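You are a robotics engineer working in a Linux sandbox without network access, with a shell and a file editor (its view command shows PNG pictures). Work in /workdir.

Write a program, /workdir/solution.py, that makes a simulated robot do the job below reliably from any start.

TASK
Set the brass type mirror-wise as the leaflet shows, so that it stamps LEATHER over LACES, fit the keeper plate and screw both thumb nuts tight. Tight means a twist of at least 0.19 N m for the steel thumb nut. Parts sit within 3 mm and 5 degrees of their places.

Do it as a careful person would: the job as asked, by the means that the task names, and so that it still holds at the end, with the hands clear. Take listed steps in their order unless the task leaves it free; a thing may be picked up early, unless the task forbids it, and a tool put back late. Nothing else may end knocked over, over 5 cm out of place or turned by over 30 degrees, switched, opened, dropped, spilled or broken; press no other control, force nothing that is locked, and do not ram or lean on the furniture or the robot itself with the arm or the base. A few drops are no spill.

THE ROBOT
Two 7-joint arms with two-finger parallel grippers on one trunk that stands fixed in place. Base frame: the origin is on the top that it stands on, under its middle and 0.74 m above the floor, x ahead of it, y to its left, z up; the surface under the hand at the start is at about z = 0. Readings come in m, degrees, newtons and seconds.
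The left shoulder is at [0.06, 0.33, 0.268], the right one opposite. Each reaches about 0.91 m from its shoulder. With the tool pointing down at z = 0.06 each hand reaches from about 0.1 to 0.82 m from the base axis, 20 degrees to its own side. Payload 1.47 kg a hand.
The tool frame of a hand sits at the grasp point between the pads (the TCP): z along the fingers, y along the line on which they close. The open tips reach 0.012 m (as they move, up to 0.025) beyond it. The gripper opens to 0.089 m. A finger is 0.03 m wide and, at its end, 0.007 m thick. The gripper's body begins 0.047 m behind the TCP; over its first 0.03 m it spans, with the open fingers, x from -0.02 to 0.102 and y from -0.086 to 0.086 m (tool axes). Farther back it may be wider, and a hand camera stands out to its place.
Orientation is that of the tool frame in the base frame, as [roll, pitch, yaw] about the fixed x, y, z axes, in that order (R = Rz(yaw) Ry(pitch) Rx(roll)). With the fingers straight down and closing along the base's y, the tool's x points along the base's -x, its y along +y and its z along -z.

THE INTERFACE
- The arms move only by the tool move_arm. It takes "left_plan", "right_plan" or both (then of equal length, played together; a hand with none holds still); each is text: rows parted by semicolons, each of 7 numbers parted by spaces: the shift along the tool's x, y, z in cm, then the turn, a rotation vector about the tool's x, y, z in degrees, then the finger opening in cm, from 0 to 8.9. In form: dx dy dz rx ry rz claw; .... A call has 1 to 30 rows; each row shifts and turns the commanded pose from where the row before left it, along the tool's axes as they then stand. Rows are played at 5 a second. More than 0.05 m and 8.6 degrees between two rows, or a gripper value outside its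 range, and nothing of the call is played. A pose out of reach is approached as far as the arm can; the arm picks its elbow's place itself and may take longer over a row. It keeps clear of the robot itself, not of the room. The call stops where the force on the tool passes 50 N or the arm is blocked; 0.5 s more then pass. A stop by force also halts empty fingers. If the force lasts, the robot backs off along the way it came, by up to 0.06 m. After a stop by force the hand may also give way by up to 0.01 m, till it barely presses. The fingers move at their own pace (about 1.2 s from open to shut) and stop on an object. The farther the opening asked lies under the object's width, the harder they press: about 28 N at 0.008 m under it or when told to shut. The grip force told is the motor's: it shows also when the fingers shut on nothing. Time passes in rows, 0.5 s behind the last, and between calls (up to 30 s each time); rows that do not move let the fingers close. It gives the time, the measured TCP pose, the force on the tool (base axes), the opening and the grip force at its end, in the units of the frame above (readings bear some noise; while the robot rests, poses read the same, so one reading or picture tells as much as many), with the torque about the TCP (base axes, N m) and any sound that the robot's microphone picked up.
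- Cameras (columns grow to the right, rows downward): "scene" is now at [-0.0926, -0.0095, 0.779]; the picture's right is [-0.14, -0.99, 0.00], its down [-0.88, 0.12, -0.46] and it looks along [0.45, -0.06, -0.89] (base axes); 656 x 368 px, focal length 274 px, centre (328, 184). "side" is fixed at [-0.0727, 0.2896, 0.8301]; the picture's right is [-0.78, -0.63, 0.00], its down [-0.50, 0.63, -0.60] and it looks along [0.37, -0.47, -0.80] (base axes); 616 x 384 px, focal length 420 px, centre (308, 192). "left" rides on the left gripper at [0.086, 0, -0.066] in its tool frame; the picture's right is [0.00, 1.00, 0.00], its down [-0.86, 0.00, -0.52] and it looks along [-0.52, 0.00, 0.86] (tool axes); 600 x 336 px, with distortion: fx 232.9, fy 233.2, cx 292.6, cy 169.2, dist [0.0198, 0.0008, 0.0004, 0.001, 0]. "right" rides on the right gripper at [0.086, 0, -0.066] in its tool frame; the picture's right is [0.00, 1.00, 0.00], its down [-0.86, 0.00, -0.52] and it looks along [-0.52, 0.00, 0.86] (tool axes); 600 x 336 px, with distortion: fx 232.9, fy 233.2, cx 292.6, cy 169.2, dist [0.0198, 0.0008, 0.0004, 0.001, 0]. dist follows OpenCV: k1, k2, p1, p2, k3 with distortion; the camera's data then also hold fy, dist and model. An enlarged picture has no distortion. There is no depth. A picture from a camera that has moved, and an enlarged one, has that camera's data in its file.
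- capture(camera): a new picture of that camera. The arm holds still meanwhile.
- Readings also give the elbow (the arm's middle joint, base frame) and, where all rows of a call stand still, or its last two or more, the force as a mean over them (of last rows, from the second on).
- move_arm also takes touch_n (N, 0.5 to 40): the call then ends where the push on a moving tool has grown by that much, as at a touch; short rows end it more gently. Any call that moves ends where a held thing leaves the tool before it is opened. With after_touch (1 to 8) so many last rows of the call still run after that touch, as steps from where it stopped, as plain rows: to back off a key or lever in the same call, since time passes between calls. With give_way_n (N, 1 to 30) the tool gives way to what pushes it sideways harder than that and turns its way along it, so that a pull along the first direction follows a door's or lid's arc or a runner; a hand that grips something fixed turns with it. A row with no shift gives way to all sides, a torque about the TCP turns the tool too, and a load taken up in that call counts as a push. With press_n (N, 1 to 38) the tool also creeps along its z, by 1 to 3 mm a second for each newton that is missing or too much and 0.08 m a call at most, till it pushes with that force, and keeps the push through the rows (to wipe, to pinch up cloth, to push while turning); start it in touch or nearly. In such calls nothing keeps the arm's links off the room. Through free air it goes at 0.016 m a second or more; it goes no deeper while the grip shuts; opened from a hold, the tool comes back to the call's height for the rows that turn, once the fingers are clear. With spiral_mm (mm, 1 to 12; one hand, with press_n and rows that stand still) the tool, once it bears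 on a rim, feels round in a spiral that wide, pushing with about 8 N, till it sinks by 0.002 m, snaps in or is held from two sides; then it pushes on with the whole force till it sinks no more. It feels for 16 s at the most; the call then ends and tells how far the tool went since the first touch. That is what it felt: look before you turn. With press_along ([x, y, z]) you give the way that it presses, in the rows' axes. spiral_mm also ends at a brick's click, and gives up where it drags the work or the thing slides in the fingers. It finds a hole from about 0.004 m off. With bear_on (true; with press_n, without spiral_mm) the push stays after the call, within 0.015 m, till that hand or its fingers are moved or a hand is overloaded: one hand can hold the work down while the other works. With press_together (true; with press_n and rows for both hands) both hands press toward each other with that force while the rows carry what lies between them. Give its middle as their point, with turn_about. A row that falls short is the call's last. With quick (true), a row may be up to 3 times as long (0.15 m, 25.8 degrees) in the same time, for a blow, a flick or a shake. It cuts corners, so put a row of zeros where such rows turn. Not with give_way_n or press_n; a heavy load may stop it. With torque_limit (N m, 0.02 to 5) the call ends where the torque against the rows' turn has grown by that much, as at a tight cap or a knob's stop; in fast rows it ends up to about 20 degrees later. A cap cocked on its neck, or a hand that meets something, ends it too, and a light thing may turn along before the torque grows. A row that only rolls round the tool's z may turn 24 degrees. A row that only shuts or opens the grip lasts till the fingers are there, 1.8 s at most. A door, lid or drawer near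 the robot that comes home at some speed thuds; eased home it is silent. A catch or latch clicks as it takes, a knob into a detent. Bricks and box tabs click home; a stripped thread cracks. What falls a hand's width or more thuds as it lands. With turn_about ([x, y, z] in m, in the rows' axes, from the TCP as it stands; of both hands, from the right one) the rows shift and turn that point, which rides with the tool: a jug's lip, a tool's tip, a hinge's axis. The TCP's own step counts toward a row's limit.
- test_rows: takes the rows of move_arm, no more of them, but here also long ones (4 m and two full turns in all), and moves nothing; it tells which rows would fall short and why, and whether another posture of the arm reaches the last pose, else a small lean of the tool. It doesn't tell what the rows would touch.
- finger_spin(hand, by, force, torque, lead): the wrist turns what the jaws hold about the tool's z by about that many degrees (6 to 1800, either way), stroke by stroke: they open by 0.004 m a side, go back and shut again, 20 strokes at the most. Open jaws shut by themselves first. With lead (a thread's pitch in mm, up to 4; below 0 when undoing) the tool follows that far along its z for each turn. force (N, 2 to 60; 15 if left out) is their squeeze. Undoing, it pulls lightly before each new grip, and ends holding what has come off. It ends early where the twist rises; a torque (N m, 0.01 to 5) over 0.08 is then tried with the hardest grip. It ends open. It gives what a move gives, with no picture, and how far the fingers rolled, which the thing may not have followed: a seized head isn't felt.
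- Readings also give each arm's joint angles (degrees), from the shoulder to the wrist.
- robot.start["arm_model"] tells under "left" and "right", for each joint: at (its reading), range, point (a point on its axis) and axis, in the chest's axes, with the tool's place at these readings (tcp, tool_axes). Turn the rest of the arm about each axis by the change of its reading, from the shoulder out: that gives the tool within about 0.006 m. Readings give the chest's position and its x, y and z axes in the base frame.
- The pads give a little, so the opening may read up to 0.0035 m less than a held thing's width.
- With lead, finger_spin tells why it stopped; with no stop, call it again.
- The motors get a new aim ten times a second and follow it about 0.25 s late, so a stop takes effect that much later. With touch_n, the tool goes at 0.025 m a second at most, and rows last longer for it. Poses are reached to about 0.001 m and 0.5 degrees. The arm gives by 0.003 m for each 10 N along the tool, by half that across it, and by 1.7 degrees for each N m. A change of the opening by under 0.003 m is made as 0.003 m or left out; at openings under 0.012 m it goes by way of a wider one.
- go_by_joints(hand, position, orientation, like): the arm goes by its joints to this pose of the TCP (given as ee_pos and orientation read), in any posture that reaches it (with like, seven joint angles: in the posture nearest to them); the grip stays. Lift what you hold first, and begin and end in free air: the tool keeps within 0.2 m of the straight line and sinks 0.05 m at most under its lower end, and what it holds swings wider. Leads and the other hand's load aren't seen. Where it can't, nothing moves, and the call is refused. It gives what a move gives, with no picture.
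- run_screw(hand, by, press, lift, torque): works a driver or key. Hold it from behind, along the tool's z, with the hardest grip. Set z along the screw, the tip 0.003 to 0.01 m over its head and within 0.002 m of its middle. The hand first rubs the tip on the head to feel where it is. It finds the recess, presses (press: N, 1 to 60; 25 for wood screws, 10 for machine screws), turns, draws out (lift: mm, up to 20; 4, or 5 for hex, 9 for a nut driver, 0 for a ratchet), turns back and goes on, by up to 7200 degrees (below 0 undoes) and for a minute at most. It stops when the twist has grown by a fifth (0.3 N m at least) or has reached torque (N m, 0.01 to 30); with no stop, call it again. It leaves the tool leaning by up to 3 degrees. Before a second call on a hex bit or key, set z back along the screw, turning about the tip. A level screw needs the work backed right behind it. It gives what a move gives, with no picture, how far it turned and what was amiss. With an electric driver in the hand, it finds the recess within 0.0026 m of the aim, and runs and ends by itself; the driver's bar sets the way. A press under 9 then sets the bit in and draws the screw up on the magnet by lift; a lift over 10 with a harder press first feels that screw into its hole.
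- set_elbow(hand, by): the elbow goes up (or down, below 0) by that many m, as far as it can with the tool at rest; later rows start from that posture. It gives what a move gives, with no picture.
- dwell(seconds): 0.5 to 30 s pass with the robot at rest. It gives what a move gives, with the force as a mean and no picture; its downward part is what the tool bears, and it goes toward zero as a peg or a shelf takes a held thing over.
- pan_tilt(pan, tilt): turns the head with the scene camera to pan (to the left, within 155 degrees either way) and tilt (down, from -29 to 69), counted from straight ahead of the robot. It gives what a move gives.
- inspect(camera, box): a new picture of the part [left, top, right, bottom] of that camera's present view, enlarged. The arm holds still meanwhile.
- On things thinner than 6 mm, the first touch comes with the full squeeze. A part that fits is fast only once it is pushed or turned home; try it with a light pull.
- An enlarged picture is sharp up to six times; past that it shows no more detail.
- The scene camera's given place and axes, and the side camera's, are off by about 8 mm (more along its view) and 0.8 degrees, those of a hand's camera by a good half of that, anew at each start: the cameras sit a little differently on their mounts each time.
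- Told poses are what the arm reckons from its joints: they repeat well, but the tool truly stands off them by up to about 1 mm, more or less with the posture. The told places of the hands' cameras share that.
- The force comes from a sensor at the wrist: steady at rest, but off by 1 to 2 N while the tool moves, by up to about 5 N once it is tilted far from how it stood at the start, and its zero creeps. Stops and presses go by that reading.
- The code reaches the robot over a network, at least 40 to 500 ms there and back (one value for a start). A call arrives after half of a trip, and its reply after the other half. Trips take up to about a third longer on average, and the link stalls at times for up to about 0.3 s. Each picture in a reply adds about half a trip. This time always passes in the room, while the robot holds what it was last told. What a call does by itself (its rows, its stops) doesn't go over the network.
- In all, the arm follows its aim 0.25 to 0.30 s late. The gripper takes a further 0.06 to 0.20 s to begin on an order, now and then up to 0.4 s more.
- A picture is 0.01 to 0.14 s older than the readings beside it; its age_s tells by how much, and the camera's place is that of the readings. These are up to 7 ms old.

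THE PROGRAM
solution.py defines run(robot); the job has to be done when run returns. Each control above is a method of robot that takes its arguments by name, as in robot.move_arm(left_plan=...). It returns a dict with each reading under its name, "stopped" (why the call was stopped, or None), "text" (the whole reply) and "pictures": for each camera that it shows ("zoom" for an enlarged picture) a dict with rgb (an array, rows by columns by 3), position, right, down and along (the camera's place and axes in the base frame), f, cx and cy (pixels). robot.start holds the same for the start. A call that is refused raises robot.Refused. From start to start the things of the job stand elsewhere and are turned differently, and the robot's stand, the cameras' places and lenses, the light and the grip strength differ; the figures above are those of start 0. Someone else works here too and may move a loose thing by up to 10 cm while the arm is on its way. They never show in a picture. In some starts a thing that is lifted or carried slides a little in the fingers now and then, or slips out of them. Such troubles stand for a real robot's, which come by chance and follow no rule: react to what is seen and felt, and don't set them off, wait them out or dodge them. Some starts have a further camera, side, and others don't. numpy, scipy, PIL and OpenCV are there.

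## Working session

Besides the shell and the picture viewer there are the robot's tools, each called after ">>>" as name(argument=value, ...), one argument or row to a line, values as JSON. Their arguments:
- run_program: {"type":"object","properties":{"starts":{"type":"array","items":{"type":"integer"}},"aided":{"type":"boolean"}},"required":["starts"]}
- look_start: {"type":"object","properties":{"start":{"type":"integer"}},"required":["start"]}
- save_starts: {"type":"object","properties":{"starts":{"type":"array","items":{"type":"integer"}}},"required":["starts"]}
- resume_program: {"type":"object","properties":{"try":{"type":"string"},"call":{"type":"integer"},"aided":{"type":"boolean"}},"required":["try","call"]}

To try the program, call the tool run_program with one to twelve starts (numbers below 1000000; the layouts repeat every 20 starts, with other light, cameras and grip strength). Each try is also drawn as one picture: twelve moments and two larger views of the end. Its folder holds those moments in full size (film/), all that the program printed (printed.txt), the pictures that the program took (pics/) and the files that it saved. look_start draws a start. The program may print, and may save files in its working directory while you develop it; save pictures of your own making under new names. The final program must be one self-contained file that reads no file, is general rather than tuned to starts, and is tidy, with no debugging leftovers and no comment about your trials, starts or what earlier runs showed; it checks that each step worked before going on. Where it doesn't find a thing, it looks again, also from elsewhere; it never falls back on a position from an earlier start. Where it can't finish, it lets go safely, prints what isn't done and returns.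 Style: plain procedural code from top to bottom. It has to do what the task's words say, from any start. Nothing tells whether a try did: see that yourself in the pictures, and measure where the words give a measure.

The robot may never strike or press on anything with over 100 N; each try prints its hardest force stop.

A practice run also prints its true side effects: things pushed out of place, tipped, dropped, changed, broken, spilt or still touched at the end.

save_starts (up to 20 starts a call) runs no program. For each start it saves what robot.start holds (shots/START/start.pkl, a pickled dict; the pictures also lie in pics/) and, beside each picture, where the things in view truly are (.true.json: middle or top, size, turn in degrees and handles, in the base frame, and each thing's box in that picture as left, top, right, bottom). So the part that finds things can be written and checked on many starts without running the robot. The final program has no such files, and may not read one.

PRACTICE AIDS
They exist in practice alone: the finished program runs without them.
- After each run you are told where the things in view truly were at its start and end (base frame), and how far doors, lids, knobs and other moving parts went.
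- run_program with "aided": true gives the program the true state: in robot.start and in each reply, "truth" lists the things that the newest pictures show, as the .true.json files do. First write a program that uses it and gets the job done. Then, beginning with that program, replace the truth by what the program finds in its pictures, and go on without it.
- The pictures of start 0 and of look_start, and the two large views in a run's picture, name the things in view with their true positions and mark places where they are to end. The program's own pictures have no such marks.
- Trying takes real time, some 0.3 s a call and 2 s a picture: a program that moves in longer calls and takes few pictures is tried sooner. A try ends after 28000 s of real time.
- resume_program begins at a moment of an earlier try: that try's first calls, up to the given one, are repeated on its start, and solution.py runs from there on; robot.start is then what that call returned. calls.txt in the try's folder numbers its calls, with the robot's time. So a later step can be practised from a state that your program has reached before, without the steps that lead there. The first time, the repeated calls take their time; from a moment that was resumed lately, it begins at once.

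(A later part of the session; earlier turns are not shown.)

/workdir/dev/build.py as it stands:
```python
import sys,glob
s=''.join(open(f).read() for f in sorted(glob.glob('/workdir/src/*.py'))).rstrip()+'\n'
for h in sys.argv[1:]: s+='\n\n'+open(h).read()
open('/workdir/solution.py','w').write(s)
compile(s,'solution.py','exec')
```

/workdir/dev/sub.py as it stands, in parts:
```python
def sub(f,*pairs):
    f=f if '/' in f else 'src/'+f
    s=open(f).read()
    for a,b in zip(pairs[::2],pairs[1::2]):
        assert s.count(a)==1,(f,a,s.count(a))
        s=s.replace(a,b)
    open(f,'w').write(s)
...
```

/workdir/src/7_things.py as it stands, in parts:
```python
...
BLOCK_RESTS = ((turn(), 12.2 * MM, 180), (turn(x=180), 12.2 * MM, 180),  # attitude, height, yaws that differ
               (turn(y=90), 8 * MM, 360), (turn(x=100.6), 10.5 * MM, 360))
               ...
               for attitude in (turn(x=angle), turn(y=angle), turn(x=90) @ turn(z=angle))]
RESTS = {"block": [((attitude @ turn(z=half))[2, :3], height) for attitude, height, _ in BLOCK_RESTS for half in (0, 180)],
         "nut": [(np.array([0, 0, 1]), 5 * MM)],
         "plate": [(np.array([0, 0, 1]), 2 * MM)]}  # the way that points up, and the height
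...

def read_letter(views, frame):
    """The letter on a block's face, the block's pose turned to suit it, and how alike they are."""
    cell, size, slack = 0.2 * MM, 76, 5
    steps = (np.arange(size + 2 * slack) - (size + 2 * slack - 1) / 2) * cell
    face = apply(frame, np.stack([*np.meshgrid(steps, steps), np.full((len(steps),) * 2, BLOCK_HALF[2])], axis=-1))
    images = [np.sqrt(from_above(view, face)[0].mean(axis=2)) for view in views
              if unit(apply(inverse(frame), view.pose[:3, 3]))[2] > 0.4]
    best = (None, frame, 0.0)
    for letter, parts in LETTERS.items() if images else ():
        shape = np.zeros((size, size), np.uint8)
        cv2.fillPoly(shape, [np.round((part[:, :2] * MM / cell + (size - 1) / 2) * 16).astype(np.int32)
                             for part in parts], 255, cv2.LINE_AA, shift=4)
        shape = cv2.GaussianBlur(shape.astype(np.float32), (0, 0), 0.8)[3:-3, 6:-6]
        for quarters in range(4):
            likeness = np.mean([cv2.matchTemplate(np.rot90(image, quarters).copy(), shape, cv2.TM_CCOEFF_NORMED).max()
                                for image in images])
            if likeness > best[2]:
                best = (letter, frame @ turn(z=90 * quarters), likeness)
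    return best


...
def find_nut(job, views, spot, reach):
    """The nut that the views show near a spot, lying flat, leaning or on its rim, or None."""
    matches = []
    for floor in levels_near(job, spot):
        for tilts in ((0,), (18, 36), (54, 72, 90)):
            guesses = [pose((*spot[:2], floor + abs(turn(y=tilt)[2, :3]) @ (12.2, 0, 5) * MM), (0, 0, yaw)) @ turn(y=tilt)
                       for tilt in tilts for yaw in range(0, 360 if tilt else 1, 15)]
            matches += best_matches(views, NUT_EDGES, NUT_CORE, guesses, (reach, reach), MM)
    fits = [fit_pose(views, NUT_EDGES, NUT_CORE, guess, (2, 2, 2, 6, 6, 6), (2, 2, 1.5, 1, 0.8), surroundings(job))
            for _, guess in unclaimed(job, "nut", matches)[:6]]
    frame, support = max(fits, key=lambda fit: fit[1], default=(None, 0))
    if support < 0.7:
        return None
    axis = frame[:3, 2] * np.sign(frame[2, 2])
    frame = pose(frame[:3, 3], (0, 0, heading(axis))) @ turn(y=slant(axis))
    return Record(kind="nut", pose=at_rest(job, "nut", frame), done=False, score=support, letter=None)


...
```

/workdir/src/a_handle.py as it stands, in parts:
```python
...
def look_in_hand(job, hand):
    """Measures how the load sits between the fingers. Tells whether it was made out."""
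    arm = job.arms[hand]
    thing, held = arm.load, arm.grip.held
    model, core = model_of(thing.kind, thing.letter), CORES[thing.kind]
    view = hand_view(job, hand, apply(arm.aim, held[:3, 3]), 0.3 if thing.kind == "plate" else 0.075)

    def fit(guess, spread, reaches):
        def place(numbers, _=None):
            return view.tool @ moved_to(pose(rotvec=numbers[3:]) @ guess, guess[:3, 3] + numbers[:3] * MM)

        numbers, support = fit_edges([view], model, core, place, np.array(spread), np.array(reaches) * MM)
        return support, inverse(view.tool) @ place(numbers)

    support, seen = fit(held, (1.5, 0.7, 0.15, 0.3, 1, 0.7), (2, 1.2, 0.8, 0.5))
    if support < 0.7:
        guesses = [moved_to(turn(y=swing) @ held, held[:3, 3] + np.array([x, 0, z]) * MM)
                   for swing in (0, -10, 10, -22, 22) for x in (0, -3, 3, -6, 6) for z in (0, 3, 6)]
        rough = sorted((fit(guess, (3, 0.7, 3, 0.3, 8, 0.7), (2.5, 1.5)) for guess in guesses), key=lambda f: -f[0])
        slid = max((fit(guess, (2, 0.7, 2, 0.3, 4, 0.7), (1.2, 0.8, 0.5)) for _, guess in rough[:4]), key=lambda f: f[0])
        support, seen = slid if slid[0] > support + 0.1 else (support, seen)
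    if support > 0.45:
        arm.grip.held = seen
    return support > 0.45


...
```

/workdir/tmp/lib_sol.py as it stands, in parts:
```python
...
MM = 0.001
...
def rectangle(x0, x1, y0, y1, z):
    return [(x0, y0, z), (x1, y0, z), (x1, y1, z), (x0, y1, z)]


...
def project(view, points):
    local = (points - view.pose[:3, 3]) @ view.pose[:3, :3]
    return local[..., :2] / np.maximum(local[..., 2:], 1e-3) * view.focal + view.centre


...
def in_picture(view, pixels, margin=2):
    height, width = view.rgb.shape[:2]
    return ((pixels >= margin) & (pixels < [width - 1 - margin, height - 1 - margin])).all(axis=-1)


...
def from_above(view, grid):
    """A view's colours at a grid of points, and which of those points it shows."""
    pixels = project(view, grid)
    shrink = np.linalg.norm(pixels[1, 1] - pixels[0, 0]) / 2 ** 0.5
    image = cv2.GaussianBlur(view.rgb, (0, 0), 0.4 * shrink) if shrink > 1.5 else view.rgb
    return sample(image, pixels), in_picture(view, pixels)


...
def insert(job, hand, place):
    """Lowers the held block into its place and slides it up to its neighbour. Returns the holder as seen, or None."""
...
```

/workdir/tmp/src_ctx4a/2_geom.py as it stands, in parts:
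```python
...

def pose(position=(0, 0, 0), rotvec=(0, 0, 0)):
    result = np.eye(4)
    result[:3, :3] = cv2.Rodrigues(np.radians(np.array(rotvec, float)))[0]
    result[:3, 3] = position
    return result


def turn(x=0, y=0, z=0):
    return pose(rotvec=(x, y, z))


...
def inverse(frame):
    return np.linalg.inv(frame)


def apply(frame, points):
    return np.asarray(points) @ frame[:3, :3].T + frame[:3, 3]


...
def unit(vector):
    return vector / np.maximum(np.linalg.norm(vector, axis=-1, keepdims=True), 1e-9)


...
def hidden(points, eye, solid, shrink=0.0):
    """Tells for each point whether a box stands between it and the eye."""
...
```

```bash
cd /workdir && cat src/b_type.py src/c_plate.py src/d_nuts.py src/e_run.py
```

```text
# ---------------------------------------------------------------- setting the type

def type_places():
    """The places of the letters in the order of setting. As the type is mirrored, a word runs from right to left."""
    places = []
    for word, x, half_length in ROWS:
        for k, letter in enumerate(word):
            local = pose((x, -half_length + (2 * k + 1) * BLOCK_HALF[0], BLOCK_HALF[2] - SLOT_DEPTH), (0, 0, -90))
            places.append(Record(letter=letter, local=local, word=word, last=k == len(word) - 1, block=None, tries=0,
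                                 name=f"letter {k + 1} of {word}"))
    return places


def sight_holder(job, hand, target, span, lengthwise=1.0):
    """The holder's pose as this hand's camera shows it from where it is now."""
    arm = job.arms[hand]
    view = hand_view(job, hand, target, span)
    screens = [thing_solid(thing) for thing in job.things]
    if arm.load is not None:
        screens.append(placed(view.tool @ arm.grip.held, SOLIDS[arm.load.kind]))
    frame, support = fit_pose([view], HOLDER_OUTLINE, None, arm.holder, (1, lengthwise, 0.01, 0.01, 0.01, 0.3),
                              (2, 1.2, 0.8), joined(screens))
    return frame if support > 0.5 else None


def feel_for_fit(job, hand):
    """Lets the load, which bears on a rim, feel round in a small spiral until it sinks."""
    play(job, hand, [job.arms[hand].aim] * 3, press_n=6, spiral_mm=3)


def insert(job, hand, place):
    """Lowers the held block into its place and slides it up to its neighbour. Returns the holder as seen, or None."""
    arm = job.arms[hand]

    def tool_at(gap, height, aside=0.0):
        return holder @ pose((aside, gap, height)) @ place.local @ inverse(arm.grip.held)

    def offset():
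        """Where the block is from its place: aside, along the slot and up."""
        return (tool_pose(job.reading, hand) - tool_at(0, 0))[:3, 3] @ holder[:3, :3]

    above = SLOT_DEPTH + 2.5 * MM
    for _ in range(2):
        holder, gap = arm.holder, 3 * MM
        stopped = travel(job, hand, tool_at(gap, 0.03))
        if not still_held(job, hand) or stopped or not look_in_hand(job, hand):
            return None
        holder = sight_holder(job, hand, (job.holder @ place.local)[:3, 3], 0.17, 0.05)
        if holder is None or not np.isfinite(suits_slot(job, place, 0)(hand, arm.grip.held[None], arm.grip.width)):
            return None
        stopped = slide(job, hand, tool_at(gap, above), stride=3 * MM, touch_n=5)
        if place.last and not stopped:  # there is little room left, so the neighbour is felt for first
            slide(job, hand, tool_at(-2.5 * MM, above), stride=0.7 * MM, touch_n=3)
            gap = offset()[1] + MM
        if not (stopped or settle(job, hand, tool_at(gap, above))):
            slide(job, hand, tool_at(gap, -2.5 * MM), stride=MM, touch_n=8)
            if 2.5 * MM < offset()[2] < above and still_held(job, hand):
                feel_for_fit(job, hand)
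            aside, gap, floor = offset()
            if floor < 2.5 * MM and still_held(job, hand):
                slide(job, hand, tool_at(gap, floor + 0.5 * MM, aside))
                if not place.last:
                    slide(job, hand, tool_at(-2.5 * MM, floor + 0.5 * MM, aside), stride=0.7 * MM, touch_n=3)
                    slide(job, hand, tool_pose(job.reading, hand))
                return holder
        lift(job, hand, 0.02)
        if not still_held(job, hand):
            return None
    return None


def sits_in(views, place, holder):
    """Tells whether the views show the right letter standing in a place."""
    nominal = holder @ place.local
    frame, support = fit_pose(views, LETTER_EDGES[place.letter], None, nominal, (1.5, 1.5, 0.3, 1, 1, 2),
                              (2, 1.2, 0.8, 0.5))
    letter, frame, likeness = read_letter(views, frame)
    distance, angle = apart(frame, nominal)
    return support > 0.6 and likeness > 0.7 and letter == place.letter and distance < 2.7 * MM and angle < 4


def review_type(job):
    """Looks over the letters set so far. From a faulty one on, a row counts as loose. Tells whether all are sound."""
    track_holder(job)
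    faulty = [place for place in job.places if place.block is not None]
    for spot in ((0, 0, 0.016), (0, -0.03, 0.016), (0, 0.03, 0.016)):
        views = look_at(job, apply(job.holder, spot), CLOSE_LOOKS, 0.19) if faulty else []
        if views:
            holder, _ = fit_pose(views, HOLDER_OUTLINE, None, job.arms[views[0].hand].holder,
                                 (1, 1, 0.01, 0.01, 0.01, 0.3), (2, 1.2, 0.8), surroundings(job))
            faulty = [place for place in faulty if not sits_in(views, place, holder)]
    for place in job.places:
        if place.block and any(bad.word == place.word and bad.local[1, 3] <= place.local[1, 3] for bad in faulty):
            place.block.done, place.block = False, None
    return not faulty


def stray_on_holder(job):
    """A loose block or nut that lies on the holder, the one nearest to the rows' open ends, or None."""
    strays = [(apply(inverse(job.holder), thing.pose[:3, 3]), thing) for thing in job.things
              if not thing.done and thing.kind != "plate"]
    strays = [(y + 10 * z, thing) for (x, y, z), thing in strays if abs(x) < 0.04 and abs(y) < 0.107]
    return max(strays, key=lambda stray: stray[0], default=(0, None))[1]


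def next_block(job, letter):
    """The loose block that has this letter or, if none shows it, one whose face is hidden."""
    for _ in range(3):
        take_stock(job, "block")
        loose = [thing for thing in job.things if thing.kind == "block" and not thing.done]
        fitting = [block for block in loose if block.letter in (letter, None)]
        if fitting:
            return min(fitting, key=lambda block: (block.letter is None, round(slant(block.pose[:3, 2]) / 60),
                                                   apart(block.pose, job.holder)[0]))
        for block in loose:
            forget(job, block)
    raise RuntimeError(f"no block with the letter {letter} is to be found")


def work_on(job, place):
    """Takes one step toward filling a place: rights the block for it, or sets it."""
    block, grip = next_block(job, place.letter), None
    if block.letter and slant(block.pose[:3, 2]) < 8:
        grip = plan_grip(job, block, suits_slot(job, place, 2 * MM))
    if grip is None:
        rearrange(job, block)
    elif pick(job, block, grip):
        holder = insert(job, grip.hand, place)
        if holder is None:
            put_down(job, grip.hand)
        else:
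            release(job, grip.hand, 4 * MM)
            block.done, block.pose, place.block = True, job.holder @ place.local, block
            job.things.append(block)
            if sits_in([hand_view(job, grip.hand, block.pose[:3, 3], 0.09)], place, holder):
                return
        take_stock(job, "block")
        review_type(job)


def set_type(job):
    plate_of(job)
    take_stock(job, "block", "nut")
    while True:
        place = next((place for place in job.places if place.block is None), None)
        if place is None and stray_on_holder(job) is None and review_type(job):
            return
        place = place or job.places[-1]
        place.tries += 1
        if place.tries > 30:
            raise RuntimeError(f"{place.name} does not go into its place")
        take_stock(job, "block")
        if stray_on_holder(job) is not None:
            rearrange(job, stray_on_holder(job))
        elif place.block is None:
            work_on(job, place)


# ---------------------------------------------------------------- the keeper plate

PLATE_SEAT = pose((0, 0, PLATE_HALF[2]))
PLATE_REST = pose((-0.1, 0, -6 * MM))


def lower_plate(job, hand):
    """Lowers the held plate over the type and the studs. Tells whether it got down to the holder."""
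    arm = job.arms[hand]

    def tool_at(x=0, y=0, z=0):
        return holder @ pose((x, y, z)) @ PLATE_SEAT @ inverse(arm.grip.held)

    def is_down():
        return job.reading[hand + "_ee_pos"][2] - tool_at()[2, 3] < reach + 2.5 * MM

    for _ in range(3):
        holder = arm.holder
        stopped = travel(job, hand, tool_at(-0.05, 0.035 * np.sign(arm.grip.held[0, 1]), 0.035))
        if not still_held(job, hand) or stopped or not look_in_hand(job, hand):
            return False
        holder = sight_holder(job, hand, job.holder[:3, 3], 0.35)
        if holder is None or slant(-arm.grip.held[:3, 2]) > 15:
            return False
        reach = max(0, (holder @ PLATE_SEAT)[2, 3] - PLATE_HALF[2]  # the fingers may stand out below the plate
                    - corners(placed(tool_at(), finger_solid(arm.grip.width)))[..., 2].min())
        if not (slide(job, hand, tool_at(z=0.03), stride=0.015, rest=1) or settle(job, hand, tool_at(z=0.02))):
            slide(job, hand, tool_at(z=reach - 2 * MM), stride=MM, touch_n=7)
            if not is_down() and still_held(job, hand):
                feel_for_fit(job, hand)
            if is_down() and still_held(job, hand):
                return True
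        if not still_held(job, hand):
            return False
        lift(job, hand, 0.025)
    return False


def put_plate_back(job, hand):
    """Lays the plate, if it is still held, down on its rails."""
    arm = job.arms[hand]
    if still_held(job, hand):
        yaw = 180 * round(heading((inverse(job.bench) @ arm.aim @ arm.grip.held)[:3, 0]) / 180)
        tool = job.bench @ PLATE_REST @ turn(z=yaw) @ inverse(arm.grip.held)
        travel(job, hand, raised(tool, 0.04))
    if still_held(job, hand):
        slide(job, hand, raised(arm.aim, tool[2, 3] - arm.aim[2, 3] - 0.012), stride=1.5 * MM, touch_n=5)
        release(job, hand)


def plate_seated(job, plate):
    offset = inverse(job.holder @ PLATE_SEAT) @ plate.pose
    return np.hypot(*offset[:2, 3]) < 3 * MM and offset[2, 3] < 1.8 * MM and np.linalg.norm(rotvec_of(offset)) < 1.5


def fit_plate(job):
    for _ in range(12):
        plate = plate_of(job)
        if plate_seated(job, plate) and review_type(job):
            plate.done, plate.pose = True, job.holder @ PLATE_SEAT
            return
        ready = all(place.block for place in job.places) and stray_on_holder(job) is None
        grip = plan_grip(job, plate, suits_studs(job))
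        if grip is None:
            rearrange(job, plate)
        elif pick(job, plate, grip):
            if ready and lower_plate(job, grip.hand):
                release(job, grip.hand)
                examine_plate(job, job.holder[:3, 3])
            elif still_held(job, grip.hand):
                put_plate_back(job, grip.hand)
                set_type(job)
    raise RuntimeError("the keeper plate does not go on")


# ---------------------------------------------------------------- the thumb nuts

THREAD_START = 7 * MM  # a nut that has found the stud stands no higher over the plate


def nut_seat(holder, side, height=0.0):
    """Where a nut is when it lies at a height over the plate, on the stud at one side."""
    return apply(holder, (0, side * STUD_Y, 2 * PLATE_HALF[2] + NUT_HALF[2] + height))


def spinning_attitude(hand, point):
    """The tool's attitude, straight down, that leaves the wrist room to turn either way."""
    yaw = min(range(0, 360, 5), key=lambda angle: abs(posture(hand, tool_down(point, angle))[1][6]))
    return tool_down((0, 0, 0), yaw)


def start_nut(job, hand, side):
    """Lowers the held nut over the end of a stud. Tells whether it came to bear on the thread."""
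    arm = job.arms[hand]
    attitude = spinning_attitude(hand, nut_seat(job.holder, side))

    def tool_at(height):
        return moved_to(attitude, nut_seat(holder, side, height) - apply(attitude, arm.grip.held[:3, 3]))

    def offset():
        return (tool_pose(job.reading, hand) - tool_at(0))[:3, 3]

    for _ in range(3):
        holder = arm.holder
        stopped = travel(job, hand, tool_at(0.035))
        if not still_held(job, hand) or stopped or not look_in_hand(job, hand) or arm.grip.held[2, 2] > -0.995:
            return False
        holder = sight_holder(job, hand, nut_seat(job.holder, 0.7 * side), 0.17)
        if holder is None:
            return False
        if not (slide(job, hand, tool_at(0.014), stride=3 * MM, touch_n=5) or settle(job, hand, tool_at(0.014))):
            slide(job, hand, tool_at(0), stride=0.8 * MM, touch_n=5)
            if offset()[2] > THREAD_START and still_held(job, hand):
                feel_for_fit(job, hand)
            if not still_held(job, hand):
                return False
            if offset()[2] < 2.5 * MM:  # it sinks to the plate unturned, so it is the wrong way round
                arm.grip.held = arm.grip.held @ turn(y=180)
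            elif offset()[2] < THREAD_START + MM and np.hypot(*offset()[:2]) < 3.5 * MM:
                return True
        lift(job, hand, 0.025)
    return False


def spinning_pose(tool):
    """The tool set upright, at the height where its pads reach a nut anywhere on the stud."""
    upright = level(tool @ turn(y=180)) @ turn(y=180)
    return moved_to(upright, (*tool[:2, 3], HOLDER_TOP + 2 * PLATE_HALF[2] + 3.5 * MM + fingertip(2 * NUT_HALF[0])))


def tighten(job, hand, turns):
    """Turns the nut between the fingers, a turn at a time, until the wrist twice feels the twist asked for.

    Returns "tight" then, "free" if all the turns met no twist, and otherwise None.
    """
    arm, stops = job.arms[hand], []
    for _ in range(turns):
        job.reading = job.robot.finger_spin(hand=hand, by=360, lead=1, torque=NUT_TORQUE)
        arm.aim, arm.load = tool_pose(job.reading, hand), None
        stops.append(job.reading["stopped"] or "")
        set_grip(job, hand, SPINNING_OPENING)
        tight = len(stops) > 1 and all("torque asked" in stop for stop in stops[-2:])
        if tight or "nothing" in stops[-1] or slide(job, hand, spinning_pose(arm.aim), stride=MM, touch_n=6):
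            break
    lift(job, hand, 0.05)
    unwinding = np.linspace(0, SIDE[hand] * job.reading[hand + "_joint angles"][6], 11)
    play(job, hand, [arm.aim @ turn(z=angle) for angle in unwinding])
    return "tight" if tight else "free" if stops == [""] * turns else None


def nut_on_stud(job, side):
    """The nut that sits on a stud, or None."""
    views = look_at(job, nut_seat(job.holder, side), CLOSE_LOOKS, 0.12)
    fits = [fit_pose(views, NUT_EDGES, NUT_CORE, pose(nut_seat(job.holder, side, height * MM)),
                     (1.5, 1.5, 1.5, 4, 4, 0.01), (2.5, 2, 1.2, 0.8), surroundings(job)) for height in (0, 3, 6, 9)]
    frame, support = max(fits, key=lambda fit: fit[1])
    if support < 0.65 or np.hypot(*(frame[:3, 3] - nut_seat(job.holder, side))[:2]) > 4 * MM:
        return None
    return Record(kind="nut", pose=frame, done=False, score=support, letter=None)


def return_to_nut(job, nut):
    """Puts the open fingers of the nearer hand round a nut on its stud. Returns that hand, or None."""
    middle = nut.pose[:3, 3]
    hand = min(HANDS, key=lambda name: np.linalg.norm(middle - shoulder(name)))
    tool = spinning_pose(moved_to(spinning_attitude(hand, middle), middle))
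    stopped = (travel(job, hand, raised(tool, 0.035), SPINNING_OPENING) or settle(job, hand, raised(tool, 0.025))
               or slide(job, hand, tool, stride=2 * MM, touch_n=6))
    return None if stopped else hand


def bring_nut(job, side):
    """Takes one step toward getting a loose nut onto a stud. Returns the hand that holds it there, or None."""
    take_stock(job, "nut")
    loose = [thing for thing in job.things if thing.kind == "nut" and not thing.done]
    if not loose:
        raise RuntimeError("a thumb nut is not to be found")
    seat = nut_seat(job.holder, side)
    nut = stray_on_holder(job) or min(loose, key=lambda thing: -side * thing.pose[1, 3])
    grip = plan_grip(job, nut, suits_spinning(seat))
    if grip is None:
        rearrange(job, nut)
    elif pick(job, nut, grip):
        if start_nut(job, grip.hand, side):
            return grip.hand
        put_down(job, grip.hand)
        track_holder(job)
    return None


def fit_nut(job, side):
    outcome, was_down = None, False
    for _ in range(20):
        nut = nut_on_stud(job, side) if "nut" in lacking(job) else None
        height = np.inf if nut is None else nut.pose[2, 3] - nut_seat(job.holder, side)[2]
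        down = height < 1.5 * MM
        if down and outcome == "tight":
            nut.done = True
            job.things.append(nut)
            return
        wrong_way = down and was_down and outcome == "free"
        if height < THREAD_START + MM and not wrong_way:
            hand = return_to_nut(job, nut)
        else:
            if nut is not None:
                nut.pose = nut.pose @ turn(y=180 * wrong_way)
                job.things.append(nut)
            hand, down = bring_nut(job, side), False
        outcome, was_down = hand and tighten(job, hand, 4 if down else 10), down
    raise RuntimeError("a thumb nut does not get tight")


# ---------------------------------------------------------------- the job

def let_go(job, hand):
    """Sets down whatever a hand still holds, and takes the hand out of the way."""
    arm = job.arms[hand]
    for lay_down in (put_plate_back if arm.load and arm.load.kind == "plate" else put_down, lower_here, park):
        try:
            if job.leaflet is not None and (lay_down is park or arm.load is not None):
                lay_down(job, hand)
        except (RuntimeError, job.robot.Refused) as trouble:
            print(f"The {hand} hand: {trouble}.")


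def lower_here(job, hand):
    """Lowers the load straight down until it touches, and releases it."""
    arm = job.arms[hand]
    slide(job, hand, moved_to(arm.aim, (*arm.aim[:2, 3], 0.02)), stride=3 * MM, touch_n=4)
    release(job, hand)


def run(robot):
    job = new_job(robot)
    steps = [("finding the work", lambda: set_up(job)),
             ("setting the type", lambda: set_type(job)),
             ("fitting the keeper plate", lambda: fit_plate(job)),
             ("tightening the right thumb nut", lambda: fit_nut(job, -1)),
             ("tightening the left thumb nut", lambda: fit_nut(job, 1))]
    for k, (_, step) in enumerate(steps):
        try:
            step()
        except (RuntimeError, robot.Refused) as trouble:
            print(f"Stopped, as {trouble}. Not done: {', '.join(name for name, _ in steps[k:])}.")
            break
    else:
        print("The type is set, the keeper plate is on and both thumb nuts are tight.")
    for hand in sorted(HANDS, key=lambda name: job.arms[name].load is None):
        let_go(job, hand)
```

```bash
cd /workdir && cp -r src tmp/src_ctx5a && cat dev/hook_log.py && cat dev/hook_fault.py && cat dev/brief.sh && cat dev/mkresume.py && cat tmp/body.py
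```

```text
import pickle, time, sys, traceback
np.set_printoptions(precision=1,suppress=True,linewidth=200)
LOG=[]; JT=open('joints.txt','w'); TXT=open('log.txt','w'); G={'depth':0,'calls':0}
def say(*a):
    j=G.get('job'); TXT.write('%6.1f c%-4d'%(j.reading['t'] if j else 0,G['calls'])+'  '*G['depth']+' '.join(str(x) for x in a)+'\n'); TXT.flush()
def P(f): return '%s %s'%(f[:3,3]*1000,rotvec_of(f))
def TH(t): return 'None' if t is None else '%s %s %s tilt%.0f yaw%.1f s%.2f'%(t.kind,t.letter,t.pose[:3,3]*1000,slant(t.pose[:3,2]),heading(t.pose[:3,0]),getattr(t,'score',0))
_mv=make_view
def make_view(picture,correction):
    v=_mv(picture,correction); v.png=cv2.imencode('.jpg',picture['rgb'],[1,95])[1]; v.call=G['calls']; G.setdefault('views',[]).append(v); return v
def wrapf(name,before=None,after=None):
    f=globals()[name]
    def g(*a,**k):
        if before: say(name,before(*a,**k)); G['depth']+=1
        try: r=f(*a,**k)
        finally:
            if before: G['depth']-=1
        if after:
            s=after(r,*a,**k)
            if s is not None: say('=',name,s)
        return r
    globals()[name]=g
def keepviews(tag,views,extra):
    LOG.append((tag,G['calls'],[{k:x for k,x in vars(v).items() if k!='rgb'} for v in views],extra))
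def snap(j): return pickle.loads(pickle.dumps(Record(**{k:x for k,x in vars(j).items() if k not in('robot','reading','lenses')})))
_play=play
def play(job,hand,poses,opening=None,**o):
    r=_play(job,hand,poses,opening,**o); R=job.reading
    JT.write('%.0f c%d %s j %s el %s tcp %s yaw %.0f tilt %.0f st %.2f roll %.0f %s\n'%(R['t'],G['calls'],hand[0],np.round(R[hand+'_joint angles']).astype(int),np.round(np.array(R[hand+'_elbow'])*1000).astype(int),np.round(np.array(R[hand+'_ee_pos'])*1000).astype(int),swing_and_yaw(tool_pose(R,hand))[1],slant(-tool_pose(R,hand)[:3,2]),posture(hand,tool_pose(R,hand))[0],posture(hand,tool_pose(R,hand))[1][6],' '.join(l for l in R['text'].split('\n') if 'out of reach' in l)[:300])); JT.flush()
    if r or (o and o.get('touch_n') not in (5,6)): say('  move',hand,o,'err',(np.array(R[hand+'_ee_pos'])-poses[-1][:3,3])*1000,'F',np.array(R[hand+'_contact_force']),'w%.1f'%(R[hand+'_grip_width']*1000),'TOUCH' if 'as much as was asked' in (r or '') else (r or '')[:110])
    return r
wrapf('cross',after=lambda r,*a,**k: r and r[:150])
wrapf('work_on',lambda j,p:p.name)
wrapf('review_type',lambda j:'',lambda r,j:r)
wrapf('drag',lambda j,t:TH(t))
wrapf('track_holder',None,lambda r,j:P(inverse(j.bench)@j.holder))
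wrapf('rearrange',lambda j,t:TH(t))
wrapf('put_down',lambda j,h:h)
wrapf('overviews',lambda j,b:b)
_sh=still_held
def still_held(job,hand):
    had=job.arms[hand].load; r=_sh(job,hand)
    if had and not r: say('LOST',had.kind,job.lost_at*1000)
    return r
wrapf('examine',after=lambda r,j,s,*a,**k:'%s -> %s'%(s[:2]*1000,TH(r)))
wrapf('examine_plate',after=lambda r,j,s,*a:TH(r))
wrapf('look_at',after=lambda r,j,s,*a,**k:keepviews('look',r,(s,snap(j))))
wrapf('pick',lambda j,t,g:'%s | %s w%.0f open%.0f tilt%.0f cost%.1f held %s'%(TH(t),g.hand,g.width*1000,g.opening*1000,slant(-g.tool[:3,2]),g.cost,g.held[:3,3]*1000),lambda r,j,t,g:'%s w%.1f'%(r,j.reading[g.hand+'_grip_width']*1000))
_lih=look_in_hand
def look_in_hand(job,hand):
    a=job.arms[hand]; h0=a.grip.held; s=snap(job); r=_lih(job,hand); keepviews('inhand',G['views'][-1:],(hand,s,a.grip.held))
    say('in hand',r,'shift',(a.grip.held[:3,3]-h0[:3,3])*1000,'rot',rotvec_of(a.grip.held@inverse(h0)),'sup %.2f'%G['sup'],TR(a.load.kind,(G['views'][-1].tool@a.grip.held)[:3,3])); return r
def TR(kind,p):
    T=[np.array(t.get('centre',t.get('top'))) for t in G.get('truth',[]) if kind in t['name']]
    if not T: return ''
    d=min((t-p for t in T),key=np.linalg.norm); return 'TRUE-EST %s'%(d@G['job'].holder[:3,:3]*1000)
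_fe=fit_edges
def fit_edges(*a,**k):
    r=_fe(*a,**k); G['sup']=r[1]; return r
_hv=hand_view
def hand_view(job,hand,target,span):
    v=_hv(job,hand,target,span)
    who=sys._getframe(1).f_code.co_name
    if who in('pick','work_on','sight_holder'): keepviews(who,[v],(hand,target,snap(job)))
    return v
wrapf('sight_holder',after=lambda r,j,h,*a:'None' if r is None else P(inverse(j.arms[h].holder)@r)+' sup %.2f '%G['sup']+TR('holder',apply(r,(0.039,0,0))))
wrapf('insert',None,lambda r,*a:'FAILED' if r is None else None)
wrapf('start_nut',lambda j,h,s:s,lambda r,*a:r)
wrapf('tighten',lambda j,h,*a:h,lambda r,*a:r)
wrapf('nut_on_stud',None,lambda r,*a:TH(r))
wrapf('lower_plate',lambda j,h:h,lambda r,*a:r)
_si=sits_in
_rl=read_letter
def read_letter(*a):
    G['rl']=_rl(*a); return G['rl']
def sits_in(views,place,holder):
    r=_si(views,place,holder); l,f,k=G['rl']
    say('sits',r,place.letter,l,'like %.2f sup %.2f'%(k,G['sup']),P(inverse(holder@place.local)@f))
    return r
_nj=new_job
class Counter:
    def __init__(s,r): s.r=r; s.start=r.start; s.Refused=r.Refused
    def __getattr__(s,n):
        f=getattr(s.r,n)
        def g(**k):
            G['calls']+=1; R=f(**k)
            if R.get('truth'): G['truth']=R['truth']
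            for line in R['text'].split('\n'):
                if any(w in line for w in('sound','heard','thud','crack','click')): say('  SOUND',line[:150])
            if 'right_elbow' in R and G.get('job') and G['job'].holder is not None: G['elbow']=min(G.get('elbow',0),R['right_elbow'][1]-G['job'].holder[1,3])
            if n=='go_by_joints': h=k['hand']; JT.write('%.0f c%d HOP %s j %s like %s %s\n'%(R['t'],G['calls'],h[0],np.round(R[h+'_joint angles']).astype(int),np.round(k['like']).astype(int),R['stopped']))
            if n=='finger_spin': h=k['hand']; say('spin',k,'z %.1f'%(R[h+'_ee_pos'][2]*1000),np.array(R[h+'_ee_pos'][:2])*1000,'j7',R[h+'_joint angles'][6],R['stopped'],{x:R[x] for x in R if not x.startswith(('left','right','chest','head')) and x not in('text','pictures','truth','t','stopped')},R['text'].split('\n')[-1][:200])
            return R
        return g
def new_job(robot):
    G['job']=_nj(robot); return G['job']
_run=run
def print(*a):
    say('PRINT',*a); __import__('builtins').print(*a)
def run(robot):
    t0=time.process_time()
    try: _run(Counter(robot))
    except Exception:
        say(traceback.format_exc()); print(traceback.format_exc()[-500:])
    finally:
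        say('end cpu %.0f elbow %.2f'%(time.process_time()-t0,G.get('elbow',0)))
        pickle.dump((LOG,snap(G['job'])),open('log.pkl','wb'))
import random
_cross0=cross; RND=random.Random(); FAULT={'block':0.3,'nut':0.4,'plate':0.6}; NF={'block':0,'nut':0,'plate':0}; MAXF={'block':7,'nut':3,'plate':2}
def cross(job,hand,goal,opening=None):
    arm=job.arms[hand]
    if arm.load is None or RND.random()>FAULT[arm.load.kind] or NF[arm.load.kind]>=MAXF[arm.load.kind]: return _cross0(job,hand,goal,opening)
    kind=arm.load.kind; NF[kind]+=1
    u=RND.choice([RND.random(),0.75+0.25*RND.random(),1.0]); a,b=arm.aim[:3,3],goal[:3,3]
    p=a+(b-a)*u+[RND.gauss(0,.008),RND.gauss(0,.008),0]; p[2]=(max(TRAVEL_Z,b[2]) if u<1 and kind!='plate' else b[2])
    _cross0(job,hand,moved_to(goal,p))
    say('FAULT drop',kind,'u %.2f'%u,apply(inverse(job.holder),p)*1000)
    set_grip(job,hand,arm.grip.width+0.012); play(job,hand,[arm.aim]*2); set_grip(job,hand,arm.grip.width-0.008)
    return 'it left the tool'
#!/bin/bash
# brief.sh run : the unusual lines of a log
grep -E "LOST|FAULT|PRINT|drag|spiral|FAILED|False|SOUND|cross|out of reach|None$|Error|end cpu|= tighten|nut_on|= examine_plate" $1/log.txt | grep -v "overviews False" | cut -c1-${2:-150}
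# usage: mkresume.py run_folder call hook_body.py [more hooks]  -> solution.py that resumes with the job snapshot nearest before call
import sys,pickle,base64,zlib,subprocess,json,glob,numpy as np
run,call,body=sys.argv[1],int(sys.argv[2]),sys.argv[3]
L,J=pickle.load(open(run+'/log.pkl','rb'))
if call>0:
    best=[e for e in L if e[1]<=call][-1]
    J=[x for x in best[3] if hasattr(x,'arms')][0]; print('snapshot',best[0],best[1])
st=run.rstrip('/').split('start')[-1]
lens={}
for cam in('scene','left','right'):
    f=sorted(glob.glob(run+'/pics/000_%s.json'%cam))
    j=json.load(open(f[0])); lens[cam]={k:j[k] for k in('f','cx','cy','position')}
blob=base64.b64encode(zlib.compress(pickle.dumps((J,lens)))).decode()
open('/workdir/tmp/hook_resume.py','w').write('''
import base64,zlib,pickle
def resumed(robot):
    job,lens=pickle.loads(zlib.decompress(base64.b64decode("%s")))
    for c in lens: lens[c]['rgb']=np.zeros((368,656,3) if c=='scene' else (336,600,3),np.uint8)
    job.robot,job.lenses=robot,lens
    job.reading=robot.dwell(seconds=0.5)
    for h in HANDS: job.arms[h].aim=tool_pose(job.reading,h)
    G['job']=job
    return job
'''%blob+open(body).read()+'\n'+open('/workdir/dev/hook_log.py').read())
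subprocess.run(['python3','/workdir/dev/build.py','/workdir/tmp/hook_resume.py'])
def run(robot):
    job=resumed(robot)
    fit_plate(job)
    fit_nut(job,-1)
    for hand in HANDS: park(job,hand)
```

```bash
cd /workdir && cat > tmp/e1.py <<'EOF'
import sys; sys.path.insert(0,'dev')
from sub import *
sub('src/7_things.py',
'''    images = [np.sqrt(from_above(view, face)[0].mean(axis=2)) for view in views
              if unit(apply(inverse(frame), view.pose[:3, 3]))[2] > 0.4]
''','''    images = [np.sqrt(from_above(view, face)[0].mean(axis=2)) for view in views if shows_face(view, frame)]
''',
'''def read_letter(views, frame):''',
'''def shows_face(view, frame):
    """Tells whether a view shows the whole face of a block at this pose."""
    rim, eye = apply(frame, np.array(rectangle(-6, 6, -7, 7, 12.2)) * MM), view.pose[:3, 3]
    return (unit(apply(inverse(frame), eye))[2] > 0.4 and in_picture(view, project(view, rim)).all()
            and not hidden(rim, eye, view.screens, MM).any())


def read_letter(views, frame):''',
'''RESTS = {"block": [((attitude @ turn(z=half))[2, :3], height) for attitude, height, _ in BLOCK_RESTS for half in (0, 180)],
''','''RESTS = {"block": [((rest @ turn(z=half))[2, :3], height) for rest, height, _ in BLOCK_RESTS for half in (0, 180)],
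''',
'''            guesses = [pose((*spot[:2], floor + abs(turn(y=tilt)[2, :3]) @ (12.2, 0, 5) * MM), (0, 0, yaw)) @ turn(y=tilt)
                       for tilt in tilts for yaw in range(0, 360 if tilt else 1, 15)]
''','''            guesses = [pose((*spot[:2], floor + abs(turn(y=tilt)[2, :3]) @ (12.2, 0, 5) * MM), (0, 0, yaw))
                       @ turn(y=tilt) for tilt in tilts for yaw in range(0, 360 if tilt else 1, 15)]
''')
sub('src/a_handle.py',
'''        rough = sorted((fit(guess, (3, 0.7, 3, 0.3, 8, 0.7), (2.5, 1.5)) for guess in guesses), key=lambda f: -f[0])
        slid = max((fit(guess, (2, 0.7, 2, 0.3, 4, 0.7), (1.2, 0.8, 0.5)) for _, guess in rough[:4]), key=lambda f: f[0])
        support, seen = slid if slid[0] > support + 0.1 else (support, seen)
''','''        for skew in (0.5, 4):
            rough = sorted((fit(guess, (3, 1, 3, skew, 8, skew), (2.5, 1.5)) for guess in guesses), key=first)
            slid = max((fit(guess, (2, 1, 2, skew, 4, skew), (1.2, 0.8, 0.5)) for _, guess in rough[-4:]), key=first)
            support, seen = slid if slid[0] > support + 0.1 else (support, seen)
''')
sub('src/2_geom.py','''def pose(position=(0, 0, 0)''','''def first(items):
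    return items[0]


def pose(position=(0, 0, 0)''')
EOF
python3 tmp/e1.py; grep -n "first" src/*.py; cat dev/sub.py; grep -h "meet the other" runs/01[789]*/log.txt runs/01[789]*/joints.txt | cut -c1-330 | head -20
```

```text
src/1_head.py:5:The bench's frame is where the holder's was when it was first seen.
src/2_geom.py:3:def first(items):
src/4_motion.py:92:    for first in range(0, len(poses), 30):
src/4_motion.py:93:        chain = [arm.aim] + poses[first:first + 30]
src/4_motion.py:151:    ways += [[(start, via, first), (via, end, second)] for first in (0, -1, 1) for second in (0, -1, 1)]
src/5_vision.py:125:    """Each guess at its best shift, as (score, pose), the best first."""
src/7_things.py:121:    """The matches, the best first, without those that lie within a known thing or a fixture."""
src/9_grips.py:140:    """Places on the board where a thing can be set down and handled, the best first."""
src/a_handle.py:75:            rough = sorted((fit(guess, (3, 1, 3, skew, 8, skew), (2.5, 1.5)) for guess in guesses), key=first)
src/a_handle.py:76:            slid = max((fit(guess, (2, 1, 2, skew, 4, skew), (1.2, 0.8, 0.5)) for _, guess in rough[-4:]), key=first)
src/b_type.py:52:        if place.last and not stopped:  # there is little room left, so the neighbour is felt for first
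def sub(f,*pairs):
    f=f if '/' in f else 'src/'+f
    s=open(f).read()
    for a,b in zip(pairs[::2],pairs[1::2]):
        assert s.count(a)==1,(f,a,s.count(a))
        s=s.replace(a,b)
    open(f,'w').write(s)
def redef(f,name,text):
    import re
    f=f if '/' in f else 'src/'+f
    s=open(f).read(); a=s.index('def %s('%name); m=re.search(r'\n\n\n(?=\S|$)|\Z',s[a:])
    open(f,'w').write(s[:a]+text.strip('\n')+(s[a+m.start():] or '\n'))
1581 c1047 r j [73 28  2 96 -2 55 76] el [ 113 -152  501] tcp [215 236 121] yaw -180 tilt 0 st 0.53 roll 75 right hand out of reach, approached as far as the arm can: row 2 (row 2: the arm would meet the other arm; short by 0.018 m and 0.0 degrees)
1583 c1049 r j [73 28  2 97 -2 55 76] el [ 113 -152  501] tcp [214 236 121] yaw -180 tilt 0 st 0.53 roll 75 right hand out of reach, approached as far as the arm can: row 1 (row 1: the arm would meet the other arm; short by 0.01 m and 6.0 degrees)
1585 c1051 r j [73 28  2 97 -2 55 76] el [ 113 -152  501] tcp [214 236 121] yaw -180 tilt 0 st 0.53 roll 75 right hand out of reach, approached as far as the arm can: row 1 (row 1: the arm would meet the other arm; short by 0.011 m and 6.0 degrees)
1596 c1060 r j [74 32  2 92 -1 57  4] el [ 115 -138  489] tcp [217 253 118] yaw -108 tilt 0 st 0.60 roll 3 right hand out of reach, approached as far as the arm can: row 3 (row 3: the arm would meet the other arm; short by 0.035 m and 3.0 degrees)
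1598 c1062 r j [74 32  2 92 -1 57  4] el [ 115 -138  489] tcp [217 253 118] yaw -108 tilt 0 st 0.60 roll 3 right hand out of reach, approached as far as the arm can: row 1 (row 1: the arm would meet the other arm; short by 0.008 m and 7.0 degrees)
1609 c1071 r j [ 76  34  -1  89   1  57 142] el [ 110 -131  483] tcp [214 261 116] yaw 113 tilt 0 st 0.63 roll 142 right hand out of reach, approached as far as the arm can: row 4 (row 4: the arm would meet the other arm; short by 0.008 m and 2.0 degrees)
```

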